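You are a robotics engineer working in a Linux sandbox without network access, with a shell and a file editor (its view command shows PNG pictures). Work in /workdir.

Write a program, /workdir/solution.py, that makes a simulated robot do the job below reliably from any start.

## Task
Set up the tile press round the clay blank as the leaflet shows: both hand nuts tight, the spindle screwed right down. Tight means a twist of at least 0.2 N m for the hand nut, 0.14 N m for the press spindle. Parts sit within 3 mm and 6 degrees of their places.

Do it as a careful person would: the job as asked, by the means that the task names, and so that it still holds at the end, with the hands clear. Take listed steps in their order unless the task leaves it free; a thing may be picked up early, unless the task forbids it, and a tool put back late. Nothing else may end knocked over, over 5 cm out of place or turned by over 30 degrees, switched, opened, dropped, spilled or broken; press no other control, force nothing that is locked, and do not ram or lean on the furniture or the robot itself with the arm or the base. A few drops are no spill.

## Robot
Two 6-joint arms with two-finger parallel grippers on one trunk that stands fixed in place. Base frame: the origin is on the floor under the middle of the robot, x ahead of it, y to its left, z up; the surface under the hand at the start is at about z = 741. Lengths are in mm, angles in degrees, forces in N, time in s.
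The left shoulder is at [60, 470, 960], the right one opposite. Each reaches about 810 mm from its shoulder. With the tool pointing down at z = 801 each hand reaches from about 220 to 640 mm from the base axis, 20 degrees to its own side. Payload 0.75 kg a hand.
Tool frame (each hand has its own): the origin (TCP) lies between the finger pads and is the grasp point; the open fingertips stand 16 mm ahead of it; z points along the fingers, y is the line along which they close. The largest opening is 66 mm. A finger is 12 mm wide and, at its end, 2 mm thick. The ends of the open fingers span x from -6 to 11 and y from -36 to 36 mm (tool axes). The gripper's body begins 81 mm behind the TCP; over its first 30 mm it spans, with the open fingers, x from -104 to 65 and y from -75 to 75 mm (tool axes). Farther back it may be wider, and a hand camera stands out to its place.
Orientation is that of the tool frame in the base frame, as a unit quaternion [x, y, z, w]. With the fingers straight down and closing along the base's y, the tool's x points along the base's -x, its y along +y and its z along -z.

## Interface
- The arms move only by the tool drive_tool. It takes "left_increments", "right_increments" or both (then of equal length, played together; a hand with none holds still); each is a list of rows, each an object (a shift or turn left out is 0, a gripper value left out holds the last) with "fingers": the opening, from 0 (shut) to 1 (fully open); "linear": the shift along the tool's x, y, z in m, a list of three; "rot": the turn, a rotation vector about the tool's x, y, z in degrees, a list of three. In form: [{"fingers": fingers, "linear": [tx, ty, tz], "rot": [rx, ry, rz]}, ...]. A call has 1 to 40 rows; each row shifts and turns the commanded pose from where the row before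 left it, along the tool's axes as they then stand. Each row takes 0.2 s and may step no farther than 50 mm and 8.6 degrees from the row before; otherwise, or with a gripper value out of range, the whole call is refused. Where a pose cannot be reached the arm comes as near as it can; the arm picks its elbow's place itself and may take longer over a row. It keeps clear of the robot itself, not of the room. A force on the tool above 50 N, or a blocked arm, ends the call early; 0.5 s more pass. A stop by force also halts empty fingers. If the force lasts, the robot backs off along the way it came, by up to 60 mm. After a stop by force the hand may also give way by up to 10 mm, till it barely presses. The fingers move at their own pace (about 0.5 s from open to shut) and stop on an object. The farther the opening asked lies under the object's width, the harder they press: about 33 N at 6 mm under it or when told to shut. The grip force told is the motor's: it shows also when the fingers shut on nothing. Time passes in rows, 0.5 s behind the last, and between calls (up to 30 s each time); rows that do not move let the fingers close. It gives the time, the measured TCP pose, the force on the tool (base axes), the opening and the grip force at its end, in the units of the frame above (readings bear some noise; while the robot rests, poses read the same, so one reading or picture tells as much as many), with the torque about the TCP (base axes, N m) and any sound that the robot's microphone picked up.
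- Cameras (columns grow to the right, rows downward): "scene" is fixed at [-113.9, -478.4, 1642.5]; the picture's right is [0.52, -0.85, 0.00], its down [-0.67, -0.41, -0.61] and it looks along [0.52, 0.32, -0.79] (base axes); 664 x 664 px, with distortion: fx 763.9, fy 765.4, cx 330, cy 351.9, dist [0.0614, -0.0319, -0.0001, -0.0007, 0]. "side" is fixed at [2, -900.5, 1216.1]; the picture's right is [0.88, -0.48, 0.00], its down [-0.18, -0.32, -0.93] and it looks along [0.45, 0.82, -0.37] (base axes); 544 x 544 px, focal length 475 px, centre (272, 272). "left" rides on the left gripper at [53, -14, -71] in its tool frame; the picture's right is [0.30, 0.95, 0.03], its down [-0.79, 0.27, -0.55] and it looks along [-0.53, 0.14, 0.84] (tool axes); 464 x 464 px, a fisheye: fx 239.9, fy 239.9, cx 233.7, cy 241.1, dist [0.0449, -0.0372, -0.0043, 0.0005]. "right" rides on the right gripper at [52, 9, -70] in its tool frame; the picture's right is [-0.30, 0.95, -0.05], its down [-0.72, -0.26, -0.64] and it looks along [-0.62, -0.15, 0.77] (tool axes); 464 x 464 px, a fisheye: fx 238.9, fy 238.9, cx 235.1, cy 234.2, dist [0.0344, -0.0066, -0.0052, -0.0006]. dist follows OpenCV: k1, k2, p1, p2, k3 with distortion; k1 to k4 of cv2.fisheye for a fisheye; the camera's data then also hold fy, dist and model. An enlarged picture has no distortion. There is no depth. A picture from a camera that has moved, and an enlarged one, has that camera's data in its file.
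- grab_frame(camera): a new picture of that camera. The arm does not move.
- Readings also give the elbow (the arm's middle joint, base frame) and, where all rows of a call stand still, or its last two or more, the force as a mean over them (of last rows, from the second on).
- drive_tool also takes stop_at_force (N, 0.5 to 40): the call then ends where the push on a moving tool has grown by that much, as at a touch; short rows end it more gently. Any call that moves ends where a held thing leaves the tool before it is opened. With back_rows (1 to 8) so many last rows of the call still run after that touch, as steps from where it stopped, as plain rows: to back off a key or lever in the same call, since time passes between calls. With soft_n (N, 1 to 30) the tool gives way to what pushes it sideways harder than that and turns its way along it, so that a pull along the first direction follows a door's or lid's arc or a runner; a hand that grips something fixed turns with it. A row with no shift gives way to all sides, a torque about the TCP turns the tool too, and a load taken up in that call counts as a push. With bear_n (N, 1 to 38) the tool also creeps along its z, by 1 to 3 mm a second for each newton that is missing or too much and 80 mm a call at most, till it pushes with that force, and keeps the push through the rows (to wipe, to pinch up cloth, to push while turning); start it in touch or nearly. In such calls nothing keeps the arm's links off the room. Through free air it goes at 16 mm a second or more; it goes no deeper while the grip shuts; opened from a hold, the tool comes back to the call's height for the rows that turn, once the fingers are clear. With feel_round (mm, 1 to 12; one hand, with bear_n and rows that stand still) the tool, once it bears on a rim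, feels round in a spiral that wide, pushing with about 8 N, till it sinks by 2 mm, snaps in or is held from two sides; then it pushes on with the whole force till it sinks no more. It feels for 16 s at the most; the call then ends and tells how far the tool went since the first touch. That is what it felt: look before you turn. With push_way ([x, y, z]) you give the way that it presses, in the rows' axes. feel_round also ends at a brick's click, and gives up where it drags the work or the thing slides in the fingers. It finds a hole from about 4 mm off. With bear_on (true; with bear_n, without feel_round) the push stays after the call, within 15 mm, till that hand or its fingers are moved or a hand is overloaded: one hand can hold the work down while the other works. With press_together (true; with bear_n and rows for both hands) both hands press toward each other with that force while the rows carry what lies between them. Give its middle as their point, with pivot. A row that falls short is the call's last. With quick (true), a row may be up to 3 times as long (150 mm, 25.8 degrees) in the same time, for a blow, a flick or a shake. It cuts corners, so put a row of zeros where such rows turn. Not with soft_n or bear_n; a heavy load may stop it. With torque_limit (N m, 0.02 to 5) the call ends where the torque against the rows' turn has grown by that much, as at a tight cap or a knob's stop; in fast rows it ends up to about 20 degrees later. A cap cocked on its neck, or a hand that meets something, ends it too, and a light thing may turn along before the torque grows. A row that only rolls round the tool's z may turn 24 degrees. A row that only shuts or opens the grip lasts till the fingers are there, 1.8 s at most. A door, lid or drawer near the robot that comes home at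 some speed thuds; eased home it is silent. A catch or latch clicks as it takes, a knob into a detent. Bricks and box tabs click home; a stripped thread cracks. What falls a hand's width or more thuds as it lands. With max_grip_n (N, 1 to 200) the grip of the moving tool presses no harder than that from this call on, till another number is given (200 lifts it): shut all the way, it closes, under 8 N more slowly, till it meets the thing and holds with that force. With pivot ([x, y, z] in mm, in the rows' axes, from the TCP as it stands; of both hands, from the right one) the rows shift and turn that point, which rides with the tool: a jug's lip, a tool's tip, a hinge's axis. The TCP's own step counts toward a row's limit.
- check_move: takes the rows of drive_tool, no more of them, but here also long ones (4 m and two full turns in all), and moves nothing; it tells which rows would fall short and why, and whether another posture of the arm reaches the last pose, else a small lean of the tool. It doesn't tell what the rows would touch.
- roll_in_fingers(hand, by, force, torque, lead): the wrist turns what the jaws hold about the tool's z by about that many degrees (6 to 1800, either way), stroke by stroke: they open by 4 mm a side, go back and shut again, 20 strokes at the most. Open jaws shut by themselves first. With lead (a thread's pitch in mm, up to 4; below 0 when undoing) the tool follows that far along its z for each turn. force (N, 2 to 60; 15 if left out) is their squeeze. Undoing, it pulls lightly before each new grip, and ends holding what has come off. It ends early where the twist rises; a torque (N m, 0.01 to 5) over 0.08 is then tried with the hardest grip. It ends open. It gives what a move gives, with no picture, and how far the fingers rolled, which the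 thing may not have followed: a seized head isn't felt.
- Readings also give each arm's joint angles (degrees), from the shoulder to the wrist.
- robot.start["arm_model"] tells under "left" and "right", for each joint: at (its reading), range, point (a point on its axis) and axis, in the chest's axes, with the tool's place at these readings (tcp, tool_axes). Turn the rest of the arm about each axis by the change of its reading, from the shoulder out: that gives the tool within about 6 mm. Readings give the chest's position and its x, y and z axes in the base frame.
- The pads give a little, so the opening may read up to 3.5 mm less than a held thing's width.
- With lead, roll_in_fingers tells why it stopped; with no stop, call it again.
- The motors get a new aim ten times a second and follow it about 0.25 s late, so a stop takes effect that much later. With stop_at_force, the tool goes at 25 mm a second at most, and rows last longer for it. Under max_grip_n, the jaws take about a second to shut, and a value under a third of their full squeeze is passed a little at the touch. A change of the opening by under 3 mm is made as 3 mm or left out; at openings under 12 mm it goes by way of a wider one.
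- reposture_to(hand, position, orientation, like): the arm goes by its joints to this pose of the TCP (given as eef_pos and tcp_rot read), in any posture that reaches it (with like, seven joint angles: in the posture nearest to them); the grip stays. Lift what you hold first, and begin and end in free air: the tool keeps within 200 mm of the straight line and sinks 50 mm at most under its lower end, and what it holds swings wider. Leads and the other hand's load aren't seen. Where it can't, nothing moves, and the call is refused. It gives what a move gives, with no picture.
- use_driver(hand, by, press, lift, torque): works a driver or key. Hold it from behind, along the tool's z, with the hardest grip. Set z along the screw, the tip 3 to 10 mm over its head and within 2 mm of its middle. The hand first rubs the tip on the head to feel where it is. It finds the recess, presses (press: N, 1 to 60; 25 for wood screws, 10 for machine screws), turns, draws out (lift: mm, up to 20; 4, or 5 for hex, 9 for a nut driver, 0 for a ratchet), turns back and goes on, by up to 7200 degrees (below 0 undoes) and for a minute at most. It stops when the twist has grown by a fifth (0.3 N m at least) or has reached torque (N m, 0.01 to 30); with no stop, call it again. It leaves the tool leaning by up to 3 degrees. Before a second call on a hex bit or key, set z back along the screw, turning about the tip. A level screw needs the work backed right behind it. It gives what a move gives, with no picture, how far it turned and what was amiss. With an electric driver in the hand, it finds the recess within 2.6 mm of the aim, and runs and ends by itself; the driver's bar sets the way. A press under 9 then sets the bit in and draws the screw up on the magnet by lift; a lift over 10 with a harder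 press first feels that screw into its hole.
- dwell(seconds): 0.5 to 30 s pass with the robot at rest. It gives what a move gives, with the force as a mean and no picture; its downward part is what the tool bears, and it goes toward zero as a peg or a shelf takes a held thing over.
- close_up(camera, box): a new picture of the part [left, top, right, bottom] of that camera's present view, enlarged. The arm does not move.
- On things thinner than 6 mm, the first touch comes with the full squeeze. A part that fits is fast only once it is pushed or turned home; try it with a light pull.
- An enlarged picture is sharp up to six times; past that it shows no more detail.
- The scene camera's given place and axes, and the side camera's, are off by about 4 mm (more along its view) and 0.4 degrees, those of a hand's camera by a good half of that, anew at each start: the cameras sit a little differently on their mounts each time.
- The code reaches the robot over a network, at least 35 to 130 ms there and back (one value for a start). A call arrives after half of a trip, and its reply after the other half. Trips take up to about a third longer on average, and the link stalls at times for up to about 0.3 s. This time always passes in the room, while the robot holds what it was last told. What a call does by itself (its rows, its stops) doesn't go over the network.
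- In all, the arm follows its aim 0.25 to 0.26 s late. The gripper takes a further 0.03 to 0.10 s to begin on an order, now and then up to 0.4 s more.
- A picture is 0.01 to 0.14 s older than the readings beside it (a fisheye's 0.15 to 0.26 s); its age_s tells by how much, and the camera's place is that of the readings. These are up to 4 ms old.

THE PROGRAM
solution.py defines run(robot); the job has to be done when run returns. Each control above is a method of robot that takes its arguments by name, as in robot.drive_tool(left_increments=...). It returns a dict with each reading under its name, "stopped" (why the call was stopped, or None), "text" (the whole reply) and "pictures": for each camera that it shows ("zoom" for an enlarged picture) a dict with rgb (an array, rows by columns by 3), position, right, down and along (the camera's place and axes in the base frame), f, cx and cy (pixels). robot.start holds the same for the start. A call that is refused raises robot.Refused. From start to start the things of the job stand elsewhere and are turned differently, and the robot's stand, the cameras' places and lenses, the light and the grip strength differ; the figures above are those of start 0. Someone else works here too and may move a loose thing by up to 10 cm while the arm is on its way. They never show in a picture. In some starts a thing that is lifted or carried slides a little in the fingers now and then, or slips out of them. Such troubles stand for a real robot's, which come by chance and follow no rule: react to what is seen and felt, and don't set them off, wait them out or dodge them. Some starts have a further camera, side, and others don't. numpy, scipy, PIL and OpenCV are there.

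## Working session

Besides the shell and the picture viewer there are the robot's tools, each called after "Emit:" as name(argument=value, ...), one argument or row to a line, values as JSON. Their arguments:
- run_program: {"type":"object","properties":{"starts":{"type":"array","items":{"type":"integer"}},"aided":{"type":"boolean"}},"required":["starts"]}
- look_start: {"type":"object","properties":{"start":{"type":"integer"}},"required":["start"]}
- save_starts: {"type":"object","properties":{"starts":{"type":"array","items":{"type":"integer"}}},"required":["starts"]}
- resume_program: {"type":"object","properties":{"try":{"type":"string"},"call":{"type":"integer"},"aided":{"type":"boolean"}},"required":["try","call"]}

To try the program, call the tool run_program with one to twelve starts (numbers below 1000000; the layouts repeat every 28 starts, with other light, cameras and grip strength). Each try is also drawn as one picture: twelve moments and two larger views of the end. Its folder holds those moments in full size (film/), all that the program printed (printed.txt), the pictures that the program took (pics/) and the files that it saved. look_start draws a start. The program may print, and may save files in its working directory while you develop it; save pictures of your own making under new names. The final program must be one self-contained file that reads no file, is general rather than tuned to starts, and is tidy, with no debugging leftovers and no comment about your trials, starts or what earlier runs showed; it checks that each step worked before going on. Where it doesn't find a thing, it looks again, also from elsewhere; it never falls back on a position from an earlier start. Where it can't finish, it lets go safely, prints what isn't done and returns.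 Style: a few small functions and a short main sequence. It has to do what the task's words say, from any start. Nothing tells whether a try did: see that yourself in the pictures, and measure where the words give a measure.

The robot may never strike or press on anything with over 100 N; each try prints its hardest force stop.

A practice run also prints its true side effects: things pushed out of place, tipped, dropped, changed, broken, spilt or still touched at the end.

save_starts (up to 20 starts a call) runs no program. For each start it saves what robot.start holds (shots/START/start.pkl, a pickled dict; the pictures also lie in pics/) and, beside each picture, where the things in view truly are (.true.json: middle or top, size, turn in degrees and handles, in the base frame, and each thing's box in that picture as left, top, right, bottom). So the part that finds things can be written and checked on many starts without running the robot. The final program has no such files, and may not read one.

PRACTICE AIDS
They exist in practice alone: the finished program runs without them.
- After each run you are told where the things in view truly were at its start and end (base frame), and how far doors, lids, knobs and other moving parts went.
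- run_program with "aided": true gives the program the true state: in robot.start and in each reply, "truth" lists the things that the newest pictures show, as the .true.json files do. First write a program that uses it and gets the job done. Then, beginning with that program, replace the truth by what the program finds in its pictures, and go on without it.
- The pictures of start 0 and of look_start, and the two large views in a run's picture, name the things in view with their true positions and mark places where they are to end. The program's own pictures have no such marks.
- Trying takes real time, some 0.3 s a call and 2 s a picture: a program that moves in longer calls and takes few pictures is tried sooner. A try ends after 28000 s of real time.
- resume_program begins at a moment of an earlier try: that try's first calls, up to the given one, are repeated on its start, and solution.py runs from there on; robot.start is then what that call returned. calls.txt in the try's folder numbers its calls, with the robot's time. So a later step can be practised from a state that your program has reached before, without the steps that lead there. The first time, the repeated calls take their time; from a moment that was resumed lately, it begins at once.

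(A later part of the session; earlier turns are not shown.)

```bash
cd /workdir && ls && wc -l src/*.py && cat dev/build.sh && cat dev/hooks.py
```

```text
dev
old
pics
runs
shots
solution.py
src
start0
   79 src/10_geometry.py
  109 src/20_shapes.py
  148 src/30_view.py
  223 src/40_arm.py
  118 src/45_parts.py
  102 src/50_calibrate.py
  183 src/60_detect.py
   77 src/65_pins.py
  243 src/70_bench.py
   88 src/75_plan.py
  175 src/80_handle.py
  131 src/85_base.py
  158 src/88_press.py
   39 src/90_main.py
 1873 total
#!/bin/bash
cd /workdir; cat src/*.py "$@" > solution.py; python3 -c "import ast;ast.parse(open('solution.py').read())"

import pickle, traceback, time, os
def dev_begin(bench):
    robot=bench.robot
    LOGFILE.append(open('log.txt','w')); DEBUG['t']=lambda:max(a.reply['t'] for a in bench.arms); n=[0]; saved=[]
    def rec(v): return dict(side=v.arm.side,joints=v.joints,opening=v.opening,frame=v.frame,pic=dict(rgb=v.rgb,f=v.focal[0],fy=v.focal[1],cx=v.centre[0],cy=v.centre[1],model=None if v.fisheye is None else 'fisheye',dist=v.fisheye))
    def tour(views):
        saved.extend(rec(v) for v in views); pickle.dump(dict(start=robot.start,views=saved,brackets=[a.bracket for a in bench.arms]),open('survey.pkl','wb'))
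    def snap_(tag,view,*groups):
        img=view.rgb[...,::-1].copy()
        for (members,frame,blockers),col in zip(groups,((0,255,0),(255,0,255))):
            for k,(sh,loc) in enumerate(members):
                b=list(blockers)+[s for j,(s2,l2) in enumerate(members) if j!=k for s in placed(s2.solids,frame@l2)]
                for p in view.outline(sh,frame@loc,b)[1]: cv2.circle(img,tuple(int(v) for v in p*16),10,col,-1,cv2.LINE_AA,4)
        n[0]+=1; cv2.putText(img,f"{n[0]} {tag} t{int(DEBUG['t']())}",(4,16),0,.55,(0,255,255),1)
        cv2.imwrite(f's{n[0]:03d}.jpg',img,[cv2.IMWRITE_JPEG_QUALITY,88]); log('   snap',n[0])
        r=rec(view); r['pic']['rgb']=cv2.imencode('.jpg',view.rgb,[cv2.IMWRITE_JPEG_QUALITY,97])[1]
        with open('snaps.pkl','ab') as f: pickle.dump(dict(n=n[0],tag=tag,view=r,state=dev_state(bench)),f)
    def trace(a,rows):
        with open('trace.pkl','ab') as f: pickle.dump(dict(t=a.reply['t'],side=a.side,cmd=a.joints(a.aim),read=a.joints(),angles=a.value('joint angles'),force=a.value('ft_force'),rows=len(rows),who=[fr.name for fr in traceback.extract_stack()[-6:-2]],tip=apply(a.tool(),TIP[:3,3])),f)
    def searched(b,part,views):
        with open('searches.pkl','ab') as f: pickle.dump(dict(part=b.parts.index(part),state=dev_state(b)|dict(area=np.packbits(b.area),clutter=np.packbits(b.clutter>0)),views=[rec(v) for v in views],truth=robot.grab_frame(camera=views[0].arm.side).get('truth') if DEBUG.get('search_truth') else None),f)
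    DEBUG.update(searched=searched,tour=tour,snap=snap_,trace=trace)
def dev_state(bench):
    return dict(t=DEBUG['t'](),table=bench.table,scale=bench.scale,parts=[(p.kind,p.frame,p.place) for p in bench.parts],arms=[{k:getattr(a,k) for k in('trim','bracket','ways','aim','hold')}|{'load':bench.parts.index(a.load) if a.load else None} for a in bench.arms])
def dev_mark(bench,tag):
    log('MARK',tag)
    with open('marks.pkl','ab') as f: pickle.dump((tag,dev_state(bench)|dict(area=np.packbits(bench.area),clutter=np.packbits(bench.clutter>0))),f)
def dev_restore(bench,st):
    bench.table,bench.scale=st['table'],st['scale']; bench.parts=[]
    for k,f,pl in st['parts']: bench.parts.append(Part(k,bench.scale,f)); bench.parts[-1].place=pl
    if 'area' in st:
        un=lambda b:np.unpackbits(b)[:GROUND[...,0].size].reshape(GROUND.shape[:2])>0
        bench.area,bench.clutter=un(st['area']),np.float32(50*un(st['clutter']))
    for a,d in zip(bench.arms,st['arms']):
        a.__dict__.update(d); a.calibrated=True; a.load=None if d['load'] is None else bench.parts[d['load']]
def dev_truth(bench,arm,*names):
    if 'truth' not in bench.robot.start or not DEBUG.get('aided',1): return
    r=bench.robot.grab_frame(camera=arm.side)
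    for t in r.get('truth',[]):
        if any(n in t['name'] and 'holder' not in t['name'] for n in names): log('   TRUTH',t['name'],t['centre'],t.get('yaw'),t.get('tilt'),t.get('foot_top_z'),{k:v for k,v in t.items() if k not in('name','centre','yaw','tilt','foot_top_z','size','box')})
def load_all(path):
    out=[]
    with open(path,'rb') as f:
        try:
            while True: out.append(pickle.load(f))
        except EOFError: return out
def dev_resume(robot,survey,*states):
    now=robot.start; robot.start=pickle.load(open(f'/workdir/runs/{survey}/survey.pkl','rb'))['start']
    bench=Bench(robot); dev_begin(bench); pickle.dump(dict(start=robot.start,views=[]),open('survey.pkl','wb'))
    for a in bench.arms: a.reply=now
    for st in states: dev_restore(bench,st)
    return bench
def said(arm): return ' / '.join(l for l in arm.reply['text'].split('\n') if not l.startswith(('left_','right_','chest','t:')) and 'joints allow' not in l).replace('; the commanded pose is now the measured one','').replace('since the first touch','').replace('it sank and bears again, or is held from two sides','SANK').replace('stopped in row','row')
DEBUG['said']=said; DEBUG['truth']=dev_truth
def mark(run,tag): return [m[1] for m in load_all(f'/workdir/runs/{run}/marks.pkl') if m[0]==tag][-1]
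DEBUG['mark']=dev_mark; DEBUG['begin']=dev_begin
```

```bash
cd /workdir && cat src/10_geometry.py src/20_shapes.py src/30_view.py
```

```text
from contextlib import suppress
from itertools import product, repeat

import cv2
import numpy as np
from scipy.optimize import linprog
from scipy.spatial import ConvexHull
from scipy.spatial.distance import cdist
from scipy.spatial.transform import Rotation

inv, norm = np.linalg.inv, np.linalg.norm
X, Y, Z = np.eye(3)
DEBUG = {}  #DEV


# ---------------------------------------------------------------- poses (4 x 4; mm and degrees)

def pose(place=(0, 0, 0), axes=np.eye(3)):
    result = np.eye(4)
    result[:3, :3], result[:3, 3] = axes, place
    return result


def turn(vector):
    return cv2.Rodrigues(np.radians(np.asarray(vector, float)))[0]


def turn_vector(axes):
    return Rotation.from_matrix(axes[:3, :3]).as_rotvec(degrees=True)


def shift(x=0.0, y=0.0, z=0.0):
    return pose((x, y, z))


def spin(angle, axis=Z):
    return pose(axes=turn(axis * angle))


def apply(frame, points):
    return np.asarray(points) @ frame[:3, :3].T + frame[:3, 3]


def nudged(frame, step):
    """The frame shifted by step[:3] and turned about its own origin by step[3:6]."""
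    return pose(frame[:3, 3] + step[:3], turn(step[3:6]) @ frame[:3, :3])


def gap(goal, frame):
    """The step that nudges the frame onto the goal."""
    return np.r_[goal[:3, 3] - frame[:3, 3], turn_vector(goal[:3, :3] @ frame[:3, :3].T)]


def between(start, goal, share):
    return nudged(start, gap(goal, start) * share)


def heading(vector):
    return np.degrees(np.arctan2(vector[1], vector[0]))


def tilt(frame):
    return np.degrees(np.arccos(np.clip(frame[2, 2], -1, 1)))


def levelled(frame):
    """The pose set upright, where it is nearly so."""
    return pose(frame[:3, 3]) @ spin(heading(frame[:3, 0])) if tilt(frame) < 2.5 else frame


def unit(vectors):
    return vectors / (norm(vectors, axis=-1, keepdims=True) + 1e-12)
LOGFILE = []  #DEV
def log(*words):  #DEV
    np.set_printoptions(suppress=True, linewidth=200, precision=2)  #DEV
    words = [round(float(w), 2) if isinstance(w, (float, np.floating)) else w for w in words]  #DEV
    print(int(DEBUG["t"]()) if "t" in DEBUG else "", *words, file=LOGFILE[0] if LOGFILE else None, flush=True)  #DEV
def snap(tag, view, *groups):  #DEV
    DEBUG.get("snap", lambda *a: None)(tag, view, *groups)  #DEV


# ---------------------------------------------------------------- shapes

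BEVEL = 0.3


def ring(radius, x=0.0, corners=32):
    angles = (np.arange(corners) + 0.5) * 2 * np.pi / corners
    return np.c_[x + radius * np.cos(angles), radius * np.sin(angles)]


def rect(length, width, x=0.0, y=0.0):
    return np.array([[1, 1], [-1, 1], [-1, -1], [1, -1]]) * [length / 2, width / 2] + [x, y]


def box(xs, ys, zs):
    return np.array([[x, y, z] for x in xs for y in ys for z in zs], float)


def at_height(outline, z):
    return np.c_[outline, np.full(len(outline), float(z))]


def hull(points):
    """A convex solid, as rows of outward normal and offset."""
    return np.unique(ConvexHull(points).equations.round(4), axis=0)


def prism(outline, low, high):
    outline = outline[::max(1, len(outline) // 16)]
    return np.r_[at_height(outline, low), at_height(outline, high)]


def skin(corners, spacing):
    """Points spread over the surface of the convex solid with these corners."""
    shares = np.array([[a, b, 24 - a - b] for a in range(25) for b in range(25 - a)]) / 24
    points = (shares @ corners[ConvexHull(corners).simplices]).reshape(-1, 3)
    return np.r_[corners, points[np.unique((points / spacing).round(), axis=0, return_index=True)[1]]]


def placed(solids, frame):
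    back = inv(frame)
    return [planes @ back for planes in solids]


def distance(points, solids):
    """Roughly how far each point is outside the nearest solid."""
    return np.min([(points @ s[:, :3].T + s[:, 3]).max(1) for s in solids] + [np.full(len(points), 1e3)], 0)


def hidden(points, eye, solids, inset=0.4):
    """Which points the solids hide from the eye."""
    result = np.zeros(len(points), bool)
    for planes in solids:
        near = points @ planes[:, :3].T + planes[:, 3] + inset
        far = planes[:, :3] @ eye + planes[:, 3] + inset
        cross = near / (near - far + 1e-9)
        enter = np.where(near > 0, np.where(far > 0, 2, cross), 0).max(1)
        leave = np.where((near <= 0) & (far > 0), cross, 1).min(1)
        result |= enter < leave
    return result


def edge_samples(start, end, face_a, face_b, smooth=False, weight=1.0):
    """Points on an edge: place, direction, both faces' normals, whether it's on a curved wall, weight."""
    length = norm(end - start)
    count = max(1, int(round(min(length / 2, 2.5 * np.sqrt(length)))))
    points = start + np.outer((np.arange(count) + 0.5) / count, end - start)
    return np.c_[points, np.tile(np.r_[(end - start) / length, face_a, face_b, smooth, weight], (count, 1))]


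def prism_edges(outline, low, high):
    foot, top = at_height(outline, low + BEVEL), at_height(outline, high - BEVEL)
    walls = unit(np.cross(top - np.roll(top, 1, 0), Z))
    for i, wall in enumerate(walls):
        yield edge_samples(top[i - 1], top[i], Z, wall)
        yield edge_samples(foot[i - 1], foot[i], -Z, wall, weight=0.6)
        yield edge_samples(foot[i - 1], top[i - 1], walls[i - 1], wall, smooth=len(outline) > 8)


def mark_edges(outline, z):
    points, face = at_height(outline, z), Z if z else -Z
    return [edge_samples(points[i - 1], points[i], face, face) for i in range(len(points))]


class Shape:
    """Upright prisms (outline, low, high) with marks (outline, height) such as holes on their flat faces.
    Where a prism is hollow or not convex, walls gives the convex prisms that stand in for them all."""

    def __init__(self, scale, prisms, marks=(), walls=None):
        prisms, marks, walls = ([[scale * term for term in item] for item in items] for items in (prisms, marks, walls or prisms))
        self.edges = np.vstack([e for p in prisms for e in prism_edges(*p)] + [e for m in marks for e in mark_edges(*m)])
        self.pieces = [prism(*wall) for wall in walls]
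        self.solids = [hull(piece) for piece in self.pieces]
        self.points = np.vstack([skin(piece, 10) for piece in self.pieces])
        self.middle = Z * self.points[:, 2].max() / 2
        bulk = skin(max(self.pieces, key=lambda piece: ConvexHull(piece).volume), 6)
        self.core = (0.75 * bulk + 0.25 * bulk.mean(0))[::len(bulk) // 30 + 1]

    def visible(self, frame, eye, blockers=()):
        """Places, directions and weights of the edge points that the eye sees."""
        local = apply(inv(frame), eye)
        sight = unit(local - self.edges[:, :3])
        front_a, front_b = (sight * self.edges[:, 6:9]).sum(1) > 0, (sight * self.edges[:, 9:12]).sum(1) > 0
        edges = self.edges[np.where(self.edges[:, 12] > 0, front_a != front_b, front_a | front_b)]
        edges = edges[~hidden(edges[:, :3], local, self.solids)]
        edges = edges[~hidden(apply(frame, edges[:, :3]), eye, blockers)]
        return apply(frame, edges[:, :3]), edges[:, 3:6] @ frame[:3, :3].T, edges[:, 13]


# ---------------------------------------------------------------- pictures

def camera_pose(picture):
    axes = np.array([picture["right"], picture["down"], picture["along"]]).T
    return pose(picture["position"], Rotation.from_matrix(axes).as_matrix())


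class View:
    """A picture from a hand's camera, with the state of the arm that took it."""

    def __init__(self, arm, picture):
        self.arm, self.joints, self.opening = arm, arm.joints(), float(arm.value("opening"))
        self.frame = arm.tool() @ arm.mount
        self.rgb, self.size = picture["rgb"], len(picture["rgb"])
        self.focal = np.array([picture["f"], picture.get("fy", picture["f"])])
        self.centre = np.array([picture["cx"], picture["cy"]])
        self.fisheye = picture["dist"] if picture.get("model") == "fisheye" else None
        self.slopes = {}

    @property
    def eye(self):
        return self.frame[:3, 3]

    @property
    def tool(self):
        return self.frame @ inv(self.arm.mount)

    def fingers(self):
        return [s for side in JAWS for s in placed(JAWS[side], self.tool @ shift(y=side * self.opening / 2))]

    def project(self, points):
        local = (np.atleast_2d(points) - self.eye) @ self.frame[:3, :3]
        gain = 1 / np.maximum(local[..., 2], 1e-3)
        if self.fisheye is not None:
            off = np.hypot(local[..., 0], local[..., 1]) + 1e-9
            angle = np.arctan2(off, local[..., 2])
            gain = angle * np.polyval([*self.fisheye[::-1], 1], np.minimum(angle, 1.2) ** 2) / off
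        return local[..., :2] * gain[..., None] * self.focal + self.centre - 0.5

    def contains(self, pixels, border=3):
        inside = np.all((pixels > border) & (pixels < self.size - 1 - border), -1)
        return inside if self.fisheye is None else inside & (norm(pixels - self.centre, axis=-1) < 0.52 * self.size)

    def pixels_per_mm(self, point):
        return self.focal[0] / norm(point - self.eye)

    def open_area(self):
        """The pixels that the fingers leave free."""
        mask = np.ones((self.size, self.size), np.uint8)
        for piece in self.arm.hand(self.opening)[:4]:
            points = apply(self.tool, np.linspace(piece[:, None], piece, 7).reshape(-1, 3))
            cv2.fillConvexPoly(mask, cv2.convexHull(np.clip(self.project(points), -9999, 9999).astype(np.int32)), 0)
        return cv2.erode(mask, np.ones((11, 11)))

    def colours(self, grid):
        """The colours at a grid of points, and which of them are in sight."""
        pixels = self.project(grid).astype(np.float32)
        seen = self.contains(pixels) & (cv2.remap(self.open_area(), pixels, None, cv2.INTER_NEAREST) > 0)
        return cv2.remap(self.rgb, pixels, None, cv2.INTER_CUBIC), seen & (pixels[..., 1] < 0.8 * self.size)

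    def slope(self, blur):
        """Colour gradients along columns and rows, in units of the picture's grain."""
        if blur not in self.slopes:
            image = np.log(cv2.GaussianBlur(self.rgb.astype(np.float32), (0, 0), blur) + 40)
            pair = [cv2.Sobel(image, cv2.CV_32F, *way) / 8 for way in ((1, 0), (0, 1))]
            grain = 1.5 * np.median(norm(pair[0][::3, ::3], axis=2)) + 0.004 / blur
            self.slopes[blur] = [part / grain for part in pair]
        return self.slopes[blur]

    def contrast(self, pixels, normals, blur):
        """Edge strength across the normals at rows of pixels."""
        grid = pixels.astype(np.float32)
        across, down = (cv2.remap(part, grid, None, cv2.INTER_LINEAR) for part in self.slope(blur))
        a, b = normals[:, :1, None].astype(np.float32), normals[:, 1:, None].astype(np.float32)
        crossing, along = norm(across * a + down * b, axis=2), norm(down * a - across * b, axis=2)
        return np.maximum(crossing - 1.2 * along, 0)

    def outline(self, shape, frame, blockers):
        """Visible edge points of a shape: places, pixels, normals in the picture and weights."""
        points, ways, weights = shape.visible(frame, self.eye, [*blockers, *self.fingers()])
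        pixels = self.project(points)
        normals = unit(self.project(points + 0.2 * ways) - pixels)[:, ::-1] * [1, -1]
        keep = self.contains(pixels)
        return points[keep], pixels[keep], normals[keep], weights[keep]


def edge_offsets(view, pixels, normals, reach):
    """For each outline point the way to the likeliest edge along its normal, and that edge's clearness."""
    blur = 1.0 if reach < 8 else 1.6
    steps = np.arange(-np.ceil(reach) - 1, np.ceil(reach) + 2)
    profile = view.contrast(pixels[:, None] + steps[:, None] * normals[:, None], normals, blur)
    before, middle, after = profile[:, :-2], profile[:, 1:-1], profile[:, 2:]
    clear = np.where((middle >= before) & (middle > after), middle ** 2 / (middle ** 2 + 6), 0)
    best = np.arange(len(pixels)), np.argmax(clear * np.exp(-1.5 * (steps[1:-1] / reach) ** 2), 1)
    peak = 0.5 * (after - before)[best] / np.maximum((2 * middle - before - after)[best], 1e-6)
    return steps[1:-1][best[1]] + np.clip(peak, -0.5, 0.5), clear[best]


def edge_equations(view, shape, frame, blockers, pivot, reach):
    """Normal equations for the nudge about the pivot that lays the shape on the picture's edges."""
    points, pixels, normals, weights = view.outline(shape, frame, blockers)
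    if len(points) < 8:
        return np.zeros((6, 6)), np.zeros(6), np.zeros(2)
    offsets, clear = edge_offsets(view, pixels, normals, reach)
    rates = np.stack([((view.project(points + 0.1 * way) - pixels) * normals).sum(1) * 10 for way in (X, Y, Z)], 1)
    rates = np.c_[rates, np.radians(np.cross(points - pivot, rates))]
    trust = weights * clear / (1 + (offsets / (0.35 * reach)) ** 2) ** 2
    weighted = rates.T * trust / (0.5 * reach) ** 2
    return weighted @ rates, weighted @ offsets, np.array([(weights * clear * (abs(offsets) < 2)).sum(), weights.sum()])


def fit(views, members, frame, slack, reach, blockers=(), axes=np.eye(3)):
    """Fits a rigid group of (shape, pose in the group) to the views. Gives its pose and the share of edges found.
    Slack tells how far it may shift along and turn about the axes, reach how far off its edges are sought."""
    basis = np.kron(np.eye(2), axes)
    start, stiffness = frame, basis / np.square(slack, dtype=float) @ basis.T
    widest = np.clip(reach * views[0].pixels_per_mm(frame[:3, 3]), 4, 40)
    for band in np.r_[np.geomspace(widest, 3, 2 + int(1.5 * np.log(widest))), 3]:
        solids = [placed(shape.solids, frame @ local) for shape, local in members]
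        terms = [edge_equations(view, shape, frame @ local, sum(solids[:i] + solids[i + 1:], list(blockers)),
                                frame[:3, 3], band) for view in views for i, (shape, local) in enumerate(members)]
        matrix, vector, (found, total) = (sum(term) for term in zip(*terms))
        frame = nudged(frame, np.linalg.solve(matrix + stiffness, vector + stiffness @ gap(start, frame)))
    return frame, found / (total + 10)


def best_of(fits, lead):
    """The first of these fits, unless another one's score leads by so much."""
    best = max(fits, key=lambda found: found[1])
    return best if best[1] > fits[0][1] + lead else fits[0]


def edges_met(view, shape, frame, shifts, blockers):
    """For each shift of the shape, the share of its outline that lies on edges of the picture."""
    points, _, normals, weights = (values[::len(values) // 120 + 1] for values in view.outline(shape, frame, blockers))
    if len(points) < 8:
        return np.zeros(len(shifts))
    contrast = view.contrast(view.project(points[:, None] + shifts), normals, 1.6)
    return weights @ (contrast ** 2 / (contrast ** 2 + 20)) / (weights.sum() + 10)


def slide(views, shape, frames, shifts, blockers=()):
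    """Of these poses, each tried with all these shifts, the one at which the shape meets the most edges."""
    scores = np.array([sum(edges_met(view, shape, frame, shifts, blockers) for view in views) for frame in frames])
    k, i = np.unravel_index(scores.argmax(), scores.shape)
    return pose(shifts[i]) @ frames[k]
```

```bash
cd /workdir && cat src/40_arm.py src/45_parts.py src/50_calibrate.py
```

```text
# ---------------------------------------------------------------- arms

UPPER_ARM, FOREARM, HAND = np.array([59.55, 0, 300]), 300.0, 199.7
LOW_STOP = np.array([-175, -104, 22, -175, 8, -175]) + 2.0
HIGH_STOP = np.array([175, 70, 155, 175, 126, 175]) - 2.0
DOWN = spin(180, Y)
TIP = shift(4.4, 0, 16.3)
WIDE_OPEN = 66.0
FINGER = np.r_[box((-0.4, 9.2), (0, 1.8), [16.4]), box((-19.6, 19.6), (5.4, 22), [-38])]
JAW = [FINGER, box((-24, 25), (6, 23), (-38, -81))]
JAWS = {side: [hull(piece * [1, side, 1]) for piece in JAW] for side in (1, -1)}
PALM = [np.r_[box((-19, 19), (-75, 75), (-81, -105)), box((-33, 33), (-75, 75), (-92, -100))],
        box((-35, 28), (-30, 30), (-100, -225)), box((-108, -35), (-26, 26), (-96, -145))]


def forward(joints):
    """The tool's pose, from the shoulder."""
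    upper = turn(Z * joints[0]) @ turn(Y * joints[1])
    lower = upper @ turn(Y * joints[2])
    axes = lower @ turn(Z * joints[3]) @ turn(Y * joints[4]) @ turn(Z * joints[5])
    return pose(upper @ UPPER_ARM + lower[:, 2] * FOREARM + axes[:, 2] * HAND, axes)


def backward(frames):
    """The joint angles for tool poses given from the shoulder, whatever their stops."""
    wrist, upper = frames[..., :3, 3] - frames[..., :3, 2] * HAND, norm(UPPER_ARM)
    span = np.clip(norm(wrist, axis=-1), 10, upper + FOREARM - 1e-3)
    crank, waist = np.arctan2(UPPER_ARM[0], UPPER_ARM[2]), np.arctan2(wrist[..., 1], wrist[..., 0])
    lift = np.arccos(unit(wrist)[..., 2]) - np.arccos((upper ** 2 + span ** 2 - FOREARM ** 2) / (2 * upper * span))
    bend = np.arccos((span ** 2 - upper ** 2 - FOREARM ** 2) / (2 * upper * FOREARM))
    axes = Rotation.from_euler("YZ", -np.stack([lift + bend, waist], -1)).as_matrix() @ frames[..., :3, :3]
    return np.degrees(np.stack([waist, lift - crank, bend + crank, np.arctan2(axes[..., 1, 2], axes[..., 0, 2]),
                                np.arccos(np.clip(axes[..., 2, 2], -1, 1)),
                                np.arctan2(axes[..., 2, 1], -axes[..., 2, 0])], -1))


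def rows_between(start, goal):
    """Rows of drive_tool that lead from one commanded pose to another."""
    step = gap(goal, start)
    count = int(max(norm(step[:3]) / 48, norm(step[3:]) / 8.4)) + 1
    frames = [between(start, goal, k / count) for k in range(count + 1)]
    moves = [inv(a) @ b for a, b in zip(frames, frames[1:])]
    return [{"linear": (move[:3, 3] / 1000).tolist(), "rot": turn_vector(move).tolist()} for move in moves]


def straight(start, goal, pace):
    """The poses on a straight way at so many mm a row."""
    count = int(max(norm(gap(goal, start)[:3]) / pace, norm(gap(goal, start)[3:]) / 6)) + 1
    return [between(start, goal, k / count) for k in range(1, count + 1)]


def drag(joints, ways):
    """By how much friction makes each joint's reading differ from its command, given the way it last went."""
    reach = norm(forward(joints)[:2, 3])
    return np.where(ways > 0, [-0.12, -0.4, -0.2, -0.1, -0.15, -0.12], [0.12, 0.0025 * reach, 0.3, 0.1, 0.15, 0.12])


class Trouble(Exception):
    """A step did not work. Astray are further things that have to be found anew."""

    def __init__(self, why, *astray):
        super().__init__(why)
        self.astray = astray


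class Stopped(Trouble):
    """The robot ended a move early."""


class Lost(Exception):
    """The job cannot go on."""


class Arm:
    """One arm. Poses are true ones: the readings, corrected by trim (joints, shoulder's place, camera's turn)."""

    def __init__(self, robot, side):
        self.robot, self.side, self.reply, self.rested = robot, side, robot.start, False
        self.sign = 1 if side == "left" else -1
        self.shoulder = np.add(robot.start["chest position"], robot.start["arm_model"][side]["point"][1])
        self.lens = robot.start["pictures"][side]
        self.aim = self.reading()
        self.bracket = inv(self.aim) @ camera_pose(self.lens)
        self.trim, self.ways = np.zeros(12), np.ones(6)
        self.calibrated, self.load, self.hold, self.barred = False, None, None, []

    @property
    def mount(self):
        """The camera's pose in the tool's frame."""
        return pose(axes=turn(self.trim[9:])) @ self.bracket

    def value(self, name):
        return np.array(self.reply[f"{self.side}_{name}"])

    def reading(self):
        return pose(self.value("eef_pos"), Rotation.from_quat(self.value("tcp_rot")).as_matrix())

    def joints(self, read=None):
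        return backward(pose(-self.shoulder) @ (self.reading() if read is None else read))

    def tool(self, joints=None):
        joints = self.joints() if joints is None else joints
        return pose(self.shoulder + self.trim[6:9]) @ forward(joints + self.trim[:6])

    def solve(self, frames):
        """The joint readings at which the tool has these poses."""
        return backward(pose(-self.shoulder - self.trim[6:9]) @ frames) - self.trim[:6]

    def leeway(self, frames):
        """How many degrees the joints stay off their stops at these poses."""
        joints = self.solve(frames)
        return np.minimum(joints + np.minimum(self.trim[:6], 0) - LOW_STOP, HIGH_STOP - joints).min(-1)

    def hand(self, opening):
        """The corners of the hand's convex pieces, in the tool's frame."""
        jaws = [(piece + Y * opening / 2) * [1, side, 1] for piece in JAW for side in (1, -1)]
        return jaws + PALM + [apply(self.mount, box((-9, 9), (-9, 9), (-17, -1)))]

    def hand_points(self, opening):
        return np.vstack([skin(piece, 6 if k < 2 else 11) for k, piece in enumerate(self.hand(opening))])

    def send(self, rows, aim, **options):
        """Plays rows that end at the commanded pose aim."""
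        self.rested = False
        for first in range(0, len(rows), 40):
            self.reply = self.robot.drive_tool(**{f"{self.side}_increments": rows[first:first + 40]}, **options)
            if self.reply["stopped"]:
                self.aim = self.reading()
                raise Stopped(f"the {self.side} arm was stopped: {self.reply['stopped']}")
        self.aim = aim
        DEBUG.get("trace", lambda *a: None)(self, rows)  #DEV

    def follow(self, frames, **options):
        """Goes through these poses, commanding each joint ahead by its lag."""
        rows, aim, joints = [], self.aim, self.joints()
        for frame in frames:
            before, joints = joints, self.solve(self.within_reach(frame))
            self.ways = np.where(abs(joints - before) > 0.05, np.sign(joints - before), self.ways)
            ahead = self.command(joints)
            rows, aim = rows + rows_between(aim, ahead), ahead
        self.send(rows, aim, **options)

    def command(self, joints):
        return pose(self.shoulder) @ forward(joints - drag(joints, self.ways))

    def within_reach(self, frame):
        """The pose, drawn towards the shoulder as far as the arm's length needs."""
        inward = unit((self.shoulder - apply(frame, -Z * HAND)) * [1, 1, 0])
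        for step in range(0, 100, 2):
            if self.leeway(pose(inward * step) @ frame) > min(self.leeway(self.tool()), 0) - 1.5:
                return pose(inward * step) @ frame
        raise Trouble(f"the {self.side} arm cannot reach {frame[:3, 3].round()}")

    def route(self, start, goal):
        """The poses on a way by the joints, one for each row."""
        ends = self.solve(start), self.solve(goal)
        frames = [self.tool(joints) for joints in np.linspace(*ends, 13)]
        rows = 12 * max(max(norm(gap(b, a)[:3]) / 36, norm(gap(b, a)[3:]) / 7.5) for a, b in zip(frames, frames[1:]))
        return [self.tool(joints) for joints in np.linspace(*ends, int(rows) + 2)]

    def go(self, frames, trust=1.0):
        """A move through free air, from which the arm learns how far it comes to rest off its command."""
        self.follow(frames)
        self.aim = between(self.aim, self.command(self.joints()), trust)

    def line(self, goal, pace=15.0, **options):
        self.follow(straight(self.tool(), goal, pace), **options)

    def rise(self, height, pace=8.0):
        self.go(straight(self.tool(), shift(z=height) @ self.tool(), pace))

    def descent(self, goal, height):
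        """A way straight down to a pose from at least this height: shorter moves stick and jump."""
        top = shift(z=max(height, self.tool()[2, 3] - goal[2, 3] - 6)) @ goal
        return straight(self.tool(), top, 10) + straight(top, goal, 4.5)

    def lower(self, goal, tolerance):
        """Comes down to a pose through free air, and does so again while the fingertips land too far off."""
        for count in range(10):
            self.go(self.descent(goal, 12), max(0.7 * 0.7 ** count, 0.35))
            miss = norm(gap(goal @ TIP, self.tool() @ TIP)[:3] * [1, 1, 0.5])
            log("   lower", gap(goal @ TIP, self.tool() @ TIP))  #DEV
            if miss < tolerance + 0.12 * count or miss > 7 and (count > 0 or self.value("ft_force")[2] > 12):
                break
        if miss > 7:
            self.barred.append(goal)
            raise Trouble(f"the {self.side} arm does not get to {goal[:3, 3].round()}")

    def bear(self, force, seconds=0.2, **options):
        """Presses straight down with this force."""
        with suppress(Stopped):
            self.send([{} for _ in range(round(seconds * 5))], self.aim, bear_n=force, push_way=(-self.tool()[2, :3]).tolist(), **options)
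        self.aim = self.reading()

    def roll(self, angle, pace=22.5, **options):
        """Turns the hand about its own axis, clockwise as seen from the wrist. Tells whether it went all the way."""
        count = int(np.ceil(abs(angle) / pace))
        with suppress(Stopped):
            self.send([{"rot": [0, 0, float(angle) / count]} for _ in range(count)], self.aim @ spin(angle), **options)
            return True
        return False

    def grip(self, opening, force=200):
        self.send([{"fingers": min(1.0, float(opening) / WIDE_OPEN)}], self.aim, max_grip_n=force)
        return float(self.value("opening"))

    def look(self, points=None):
        """A picture from the hand's camera: the whole of it, or the part round these points."""
        if not self.rested:
            self.reply, self.rested = self.robot.dwell(seconds=0.5), True
        if points is None:
            return View(self, self.robot.grab_frame(camera=self.side)["pictures"][self.side])
        wide = View(self, self.lens)
        pixels = np.clip(wide.project(points), 0, wide.size)
        half = int(np.clip(np.ptp(pixels, axis=0).max() / 2 + 1, wide.size / 11, wide.size / 2))
        x, y = (int(c) for c in np.clip((pixels.min(0) + pixels.max(0)) / 2, half, wide.size - half))
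        reply = self.robot.close_up(camera=self.side, box=[x - half, y - half, x + half, y + half])
        return View(self, reply["pictures"]["zoom"])

    def rest_pose(self):
        return self.tool(np.array([10.0 * self.sign, -30, 120, 0, 90, 0]))


# ---------------------------------------------------------------- the parts (sizes at a scale of 1)

HOLES, POSTS = (-38.0, 38.0), (-75.0, 75.0)
PLATE_TOP, POST_TOP, STUD_TOP, PIN_FOOT, PIN_LENGTH = 20.3, 96.0, 124.5, 7.5, 46.0
PINS_IN_HOLDER = box((-20, 20), [0], [4.5])
PETALS = [((ring(1, corners=12) * [7.3, 3.6] + [12, 0]) @ turn(Z * angle)[:2, :2], 13) for angle in range(0, 360, 45)]
SHAPES = {
    "base": ([(rect(200, 100), 0, PLATE_TOP)] + [(ring(9, x), PLATE_TOP, POST_TOP) for x in POSTS]
             + [(ring(4, x, 16), POST_TOP, STUD_TOP) for x in POSTS], [(ring(4.2, x), PLATE_TOP) for x in HOLES]),
    "crossbar": ([(rect(190, 32), 0, 15.3), (ring(12), 15.3, 19)],
                 [(ring(6.4), z) for z in (0, 19)] + [(ring(4.7, x), z) for x in POSTS for z in (0, 15.3)]),
    "punch": ([(rect(45.2, 45.2), 0, 9.6), (ring(11), 9.6, 28)],),
    "mould": ([(rect(100, 56), 0, 20)], [(rect(46.8, 46.8), 20)] + [(ring(4.65, x), 20) for x in HOLES],
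              [(rect(27, 56, x), 0, 20) for x in (-36.5, 36.5)] + [(rect(46, 5, 0, y), 0, 20) for y in (-25.5, 25.5)]),
    "pin holder": ([(rect(80, 44), 0, 20)], [(ring(5.2, x), 20) for x in (-20, 20)]),
    "clay": ([(rect(43, 43), 0, 11)],),
    "spindle holder": ([(rect(70, 70), 0, 40)],),
    "die": ([(rect(100, 56), 0, 9), (rect(45, 45), 9, 13)], PETALS + [(ring(4.65, x), z) for x in HOLES for z in (0, 9)]),
    "spindle": ([(ring(3, corners=16), 0, 4.6), (ring(5.7, corners=96), 4.6, 41.5), (ring(9.3), 41.5, 46.3), (ring(6.7), 46.3, 65),
                 (ring(24.4), 65, 79)],),
    "nut": ([(ring(9), 0, 2.5), (ring(15, corners=8), 2.5, 16)], [(ring(4.35), 16)]),
    "pin": ([(ring(4, corners=20), 0.4, 44.8), (ring(2.9, corners=20), 45.2, PIN_LENGTH)],),
}
# Against the table's colour, as logarithms: brightness, red less green, green less blue; then their spreads.
TEAL, WOOD = ((-0.75, -0.35, -0.1), (0.35, 0.15, 0.2)), ((-0.5, 0.19, 0.3), (0.35, 0.1, 0.25))
BLACK = (-1.3, 0, -0.06), (0.5, 0.12, 0.15)
COLOURS = {"base": TEAL, "crossbar": TEAL, "pin holder": WOOD, "spindle holder": WOOD, "nut": BLACK, "spindle": BLACK,
           "punch": ((-1, 0.92, 0.1), (0.4, 0.28, 0.5)), "clay": ((-0.5, 0.42, 0.15), (0.3, 0.16, 0.25)),
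           "die": ((-0.08, 0.03, 0.11), (0.3, 0.08, 0.12)), "mould": ((-0.32, 0, -0.07), (0.32, 0.08, 0.11))}
# The ways in which a part may lie, as turns about its y axis; the usual one comes first.
RESTS = {"spindle": (73, 180), "spindle holder": (0, 90), "pin": (90, 0), "nut": (0, 90, 180), "clay": (0, 90), "punch": (0, 35, 123),
         "die": (0, 90, 180), "crossbar": (0, 90, 180)}
# Further ways in which a part may land when it falls.
FALLEN = {"die": [spin(90, X)], "mould": [spin(90, X)], "crossbar": [spin(90, X)], "spindle": [spin(0, Y), spin(55, Y)]}
# Parts with a bright boss or a flower on one face: a radius on it, a radius beside it, and whether that face is the top.
FACES = {"nut": (6.7, 11.5, False), "crossbar": (9.2, 14.5, True), "die": (13.5, 24, True)}
# How many ways round its z axis a part looks the same.
FOLDS = {"clay": 4, "punch": 4, "spindle holder": 4, "nut": 8, "spindle": 24, "pin": 12}
# Where the fingers take a part: x and z on it, the pose of that spot from the fingertips, its width, the ways round,
# and whether that grip is firm enough to put the part into the press.
ROUND, BOTH_WAYS, CROSSWISE = range(0, 360, 15), (0, 180), (90, 270)
ASKEW = [way + angle for way in BOTH_WAYS for angle in range(-45, 46, 15)]
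GRIPS = {
    "pin": [(0, 28, shift(), 8, ROUND[::2], True), (0, 39, shift(), 8, BOTH_WAYS, False)]
    + [(0, 23, shift(x, 0, -1) @ spin(90, X), PIN_LENGTH, ROUND, False) for x in (-3.5, 3.5)],
    "clay": [(0, 3.8, shift(), 43, ROUND[::6], True)],
    "punch": [(0, 18, shift(z=-3), 22, ROUND, True)],
    "crossbar": [(0, 6, shift(), 32, BOTH_WAYS, True)] + [(0, 7, spin(cant, X), 32, BOTH_WAYS, False) for cant in (-13, 13)],
    "die": [(0, 3.5, shift(x), 56, BOTH_WAYS, True) for x in (0, 8)] + [(0, 9.3, shift(), 45, CROSSWISE, False)],
    "mould": [(0, 7, shift(x), 56, BOTH_WAYS, True) for x in (0, 8)] + [(x, 10, shift(), 27, CROSSWISE, False) for x in (-36.5, 36.5)],
    "nut": [(0, 7, shift(-3.5), 27.7, ROUND[::3], True)],
    "base": [(x, 60, shift(z=-22), 18, ROUND, False) for x in POSTS],
    "spindle": [(0, 71, shift(-2, 0, -3), 48, ASKEW, True), (0, 32, shift(z=-4), 11, ASKEW, False)],
}
SQUEEZE = {"clay": 4.0}


class Part:
    """A thing on the table. Once it is in the press, place is its pose in the base's frame.
    Berths are places there into which it may fall by itself, nests are poses in which it has lain, and misses are poses
    in which a hand failed to take it."""

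    def __init__(self, kind, scale, frame=np.eye(4)):
        self.kind, self.scale, self.frame, self.place = kind, scale, frame, None
        self.berths, self.nests, self.misses, self.lifted, self.known_grasps = [], {}, [], False, None
        self.shape = Shape(scale, *SHAPES[kind])
        self.alone = [(self.shape, np.eye(4))]
        self.twins = [spin(angle) for angle in range(0, 360, 360 // FOLDS.get(kind, 2))]
        self.rests = [self.lying(spin(angle, Y)) for angle in RESTS.get(kind, (0,))]

    def lying(self, axes):
        """The pose with these axes that has the middle over the origin and the lowest point at height 0."""
        return shift(*-apply(axes, self.shape.middle)[:2], -apply(axes, self.shape.points)[:, 2].min()) @ axes

    def may_rest(self):
        """The ways in which it may be laid down: the one nearest to how it is turned now, and the more usual ones."""
        return self.rests[:np.argmax([rest[2, :3] @ self.frame[2, :3] for rest in self.rests]) + 1]

    def likely_rests(self):
        """The ways in which it may be found. A long part stays the right way up till it is lifted."""
        if self.lifted and self.kind in FALLEN:
            return self.rests + [self.lying(axes) for axes in FALLEN[self.kind]]
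        return self.rests[:1] if np.ptp(self.shape.points[:, 0]) > 85 else self.rests

    def credit(self, frame):
        """What a sighting in this pose is worth: less for each miss there, and for a long part on its end or side."""
        here, *missed = (np.r_[apply(seen, self.shape.middle), tilt(seen)] for seen in [frame] + self.misses)
        on_end, on_side = np.ptp(apply(frame, self.shape.points)[:, 2]) > 88, abs(frame[2, 1]) > 0.8
        return 0.85 ** (sum(norm(here - there) < 10 for there in missed) + 3 * on_end + on_side)

    @property
    def middle(self):
        return apply(self.frame, self.shape.middle)

    @property
    def points(self):
        return apply(self.frame, self.shape.points)

    @property
    def solids(self):
        return placed(self.shape.solids, self.frame)

    def grasps(self, arm):
        """The tool's poses, in the part's frame, in which the hand can take it; the width and firmness of each."""
        if self.known_grasps is None:
            found, attitudes = [], np.array([np.eye(4)] + self.rests)
            for x, z, spot, width, yaws, firm in GRIPS[self.kind]:
                hand, pinch = arm.hand_points(width * self.scale + 9), TIP @ spot
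                for yaw, lean in product(yaws, range(-180, 180, 5) if spot[2, 2] > 0.5 else BOTH_WAYS):
                    corner = Z * 4.8 * abs(np.sin(np.radians(lean))) * (spot[2, 3] == 0)
                    frame = pose(self.scale * (X * x + Z * z) + corner) @ spin(yaw) @ spin(lean, Y) @ DOWN @ inv(pinch)
                    if (attitudes @ frame)[:, 2, 2].min() < -0.45:
                        room = distance(apply(frame, hand), self.shape.solids)
                        found += [(frame, width * self.scale, firm)] * all(room > 0.04 * (TIP[2, 3] - hand[:, 2]))
            self.known_grasps = [np.array(column) for column in zip(*found)]
        return self.known_grasps


# ---------------------------------------------------------------- calibration

NOMINAL_TABLE = 741.0
FINGERTIPS = box((0, 10), (-40, 40), (-10, 20))
FINGER_EDGES = [((-0.43, -0.16, 16.07), (-22.46, 5.91, -46.05)), ((-0.43, -0.16, 16.07), (9.23, 0, 16.67)),
                ((9.23, 0, 16.67), (23.57, 8.07, -58.96)), ((8.94, 1.78, 16.76), (15.84, 15.89, -16.5))]


class OpenFingers:
    """The edges of the open fingers, to be fitted like a shape."""

    def __init__(self, opening):
        self.solids = []
        self.edges = np.vstack([edge_samples(*((np.array(ends) + Y * opening / 2) * [1, side, 1]), Z, Z)
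                                for ends in FINGER_EDGES for side in (1, -1)])

    def visible(self, frame, eye, blockers):
        return apply(frame, self.edges[:, :3]), self.edges[:, 3:6] @ frame[:3, :3].T, self.edges[:, 13]


def calibrate_camera(view):
    """Finds where the camera truly sits on its hand, from the fingers in its picture."""
    fingers, shifts = OpenFingers(view.opening), box(np.arange(-7, 7.1, 0.7), np.arange(-7, 7.1, 0.7), range(-10, 11))
    rough = slide([view], fingers, [view.tool], shifts @ view.tool[:3, :3].T)
    found, score = fit([view], [(fingers, np.eye(4))], rough, [2, 2, 2, 0.02, 0.02, 0.02], 1.5)
    if score > 0.4:
        view.arm.bracket = pose(gap(inv(found) @ view.frame, view.arm.mount)[:3]) @ view.arm.bracket
    return score > 0.4


def ground_grid(low, high, step, z):
    xs, ys = np.meshgrid(np.arange(low[0], high[0], step), np.arange(low[1], high[1], step), indexing="ij")
    return np.stack([xs, ys, np.full(xs.shape, float(z))], -1)


def landmarks(view):
    """Distinct spots on the table: where they seem to lie, their rays in the camera's axes and their looks."""
    low = np.maximum(view.eye[:2] - 380, (180, -520))
    grid = ground_grid(low, np.minimum(view.eye[:2] + 380, (900, 700)), 1, NOMINAL_TABLE + 8)
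    rgb, seen = view.colours(grid)
    grey = np.log(rgb.mean(2, dtype=np.float32) + 20)
    grey = np.clip(150 + 190 * np.arcsinh(4 * (grey - cv2.blur(grey, (71, 71)))) / 3, 0, 255).astype(np.uint8)
    seen = cv2.erode((seen & (unit(view.eye - grid)[..., 2] > 0.6)).astype(np.uint8), np.ones((13, 13)))
    spots, looks = cv2.SIFT_create(1200, contrastThreshold=0.025).detectAndCompute(grey, seen)
    places = at_height(np.reshape([spot.pt[::-1] for spot in spots], (-1, 2)) + low - 0.25, grid[0, 0, 2])
    return places, unit(places - view.eye) @ view.frame[:3, :3], np.array([spot.angle for spot in spots]), looks


def shared_rays(first, second):
    """The rays of the landmarks that two views share."""
    (places, rays, angles, looks), (other_places, other_rays, other_angles, other_looks) = first, second
    if min(len(places), len(other_places)) < 8:
        return np.zeros((0, 6))
    unlike = cdist(looks, other_looks)
    unlike[(cdist(places, other_places) > 120) | (np.cos(np.radians(angles[:, None] - other_angles)) < 0.9)] = 999
    ranked = np.sort(unlike, 1)
    mine = np.flatnonzero((ranked[:, 0] < 0.85 * ranked[:, 1]) & (ranked[:, 0] < 330))
    theirs = unlike.argmin(1)[mine]
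    if len(mine) < 8:
        return np.zeros((0, 6))
    agree = cv2.estimateAffine2D(places[mine, :2], other_places[theirs, :2], ransacReprojThreshold=7)[1].ravel() > 0
    return np.c_[rays[mine], other_rays[theirs]][agree & (agree.sum() >= 7)]


def ray_meetings(frames, pairs, rays):
    """By how much each pair of rays misses, and where they come nearest."""
    eyes = frames[pairs, :3, 3]
    a, b = (np.einsum("nij,nj->ni", frames[pairs[:, k], :3, :3], rays[:, 3 * k:3 * k + 3]) for k in (0, 1))
    normal, baseline = np.cross(a, b), eyes[:, 1] - eyes[:, 0]
    depth = (np.cross(baseline, b) * normal).sum(1) / (normal ** 2).sum(1)
    return (baseline * unit(normal)).sum(1), eyes[:, 0] + a * depth[:, None]


def calibrate_arms(arms, views):
    """Trims the joints' offsets till the views agree. Gives the table's rough height."""
    for view in views:
        view.frame = view.arm.tool(view.joints) @ view.arm.mount
    marks = [landmarks(view) for view in views]
    shared = {(i, j): shared_rays(marks[i], marks[j]) for i in range(len(views)) for j in range(i)
              if norm(views[i].eye - views[j].eye) > 40}
    pairs, rays = np.array([pair for pair in shared for _ in shared[pair]]), np.vstack(list(shared.values()))
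    if len(rays) < 60:
        raise Trouble("the cameras show too little to calibrate the arms by")

    def frames(trims):
        for arm, trim in zip(arms, trims.reshape(2, -1)):
            arm.trim = trim
        return np.array([view.arm.tool(view.joints) @ view.arm.mount for view in views])

    trims, stiffness = np.zeros(24), np.diag(1 / np.tile([2] * 6 + [2] * 3 + [0.25] * 3, 2) ** 2)
    for scale in (20, 10, 6, 4, 2, 1.5, 1, 1, 1):
        miss, places = ray_meetings(frames(trims), pairs, rays)
        rates = np.array([ray_meetings(frames(trims + step), pairs, rays)[0] - miss for step in np.eye(24) / 1e3]) * 1e3
        weighted = rates * 0.25 / (scale ** 2 + miss ** 2)
        trims = trims - np.linalg.solve(weighted @ rates.T + stiffness, weighted @ miss + stiffness @ trims)
    for view, frame in zip(views, frames(trims)):
        view.frame = frame
    DEBUG.update(miss=miss, pairs=pairs)  #DEV
    levels = NOMINAL_TABLE + np.arange(-16, 16.1, 0.5)
    return levels[np.exp(-((places[abs(miss) < 1.5, 2:] - levels) / 2.5) ** 2).sum(0).argmax()]
```

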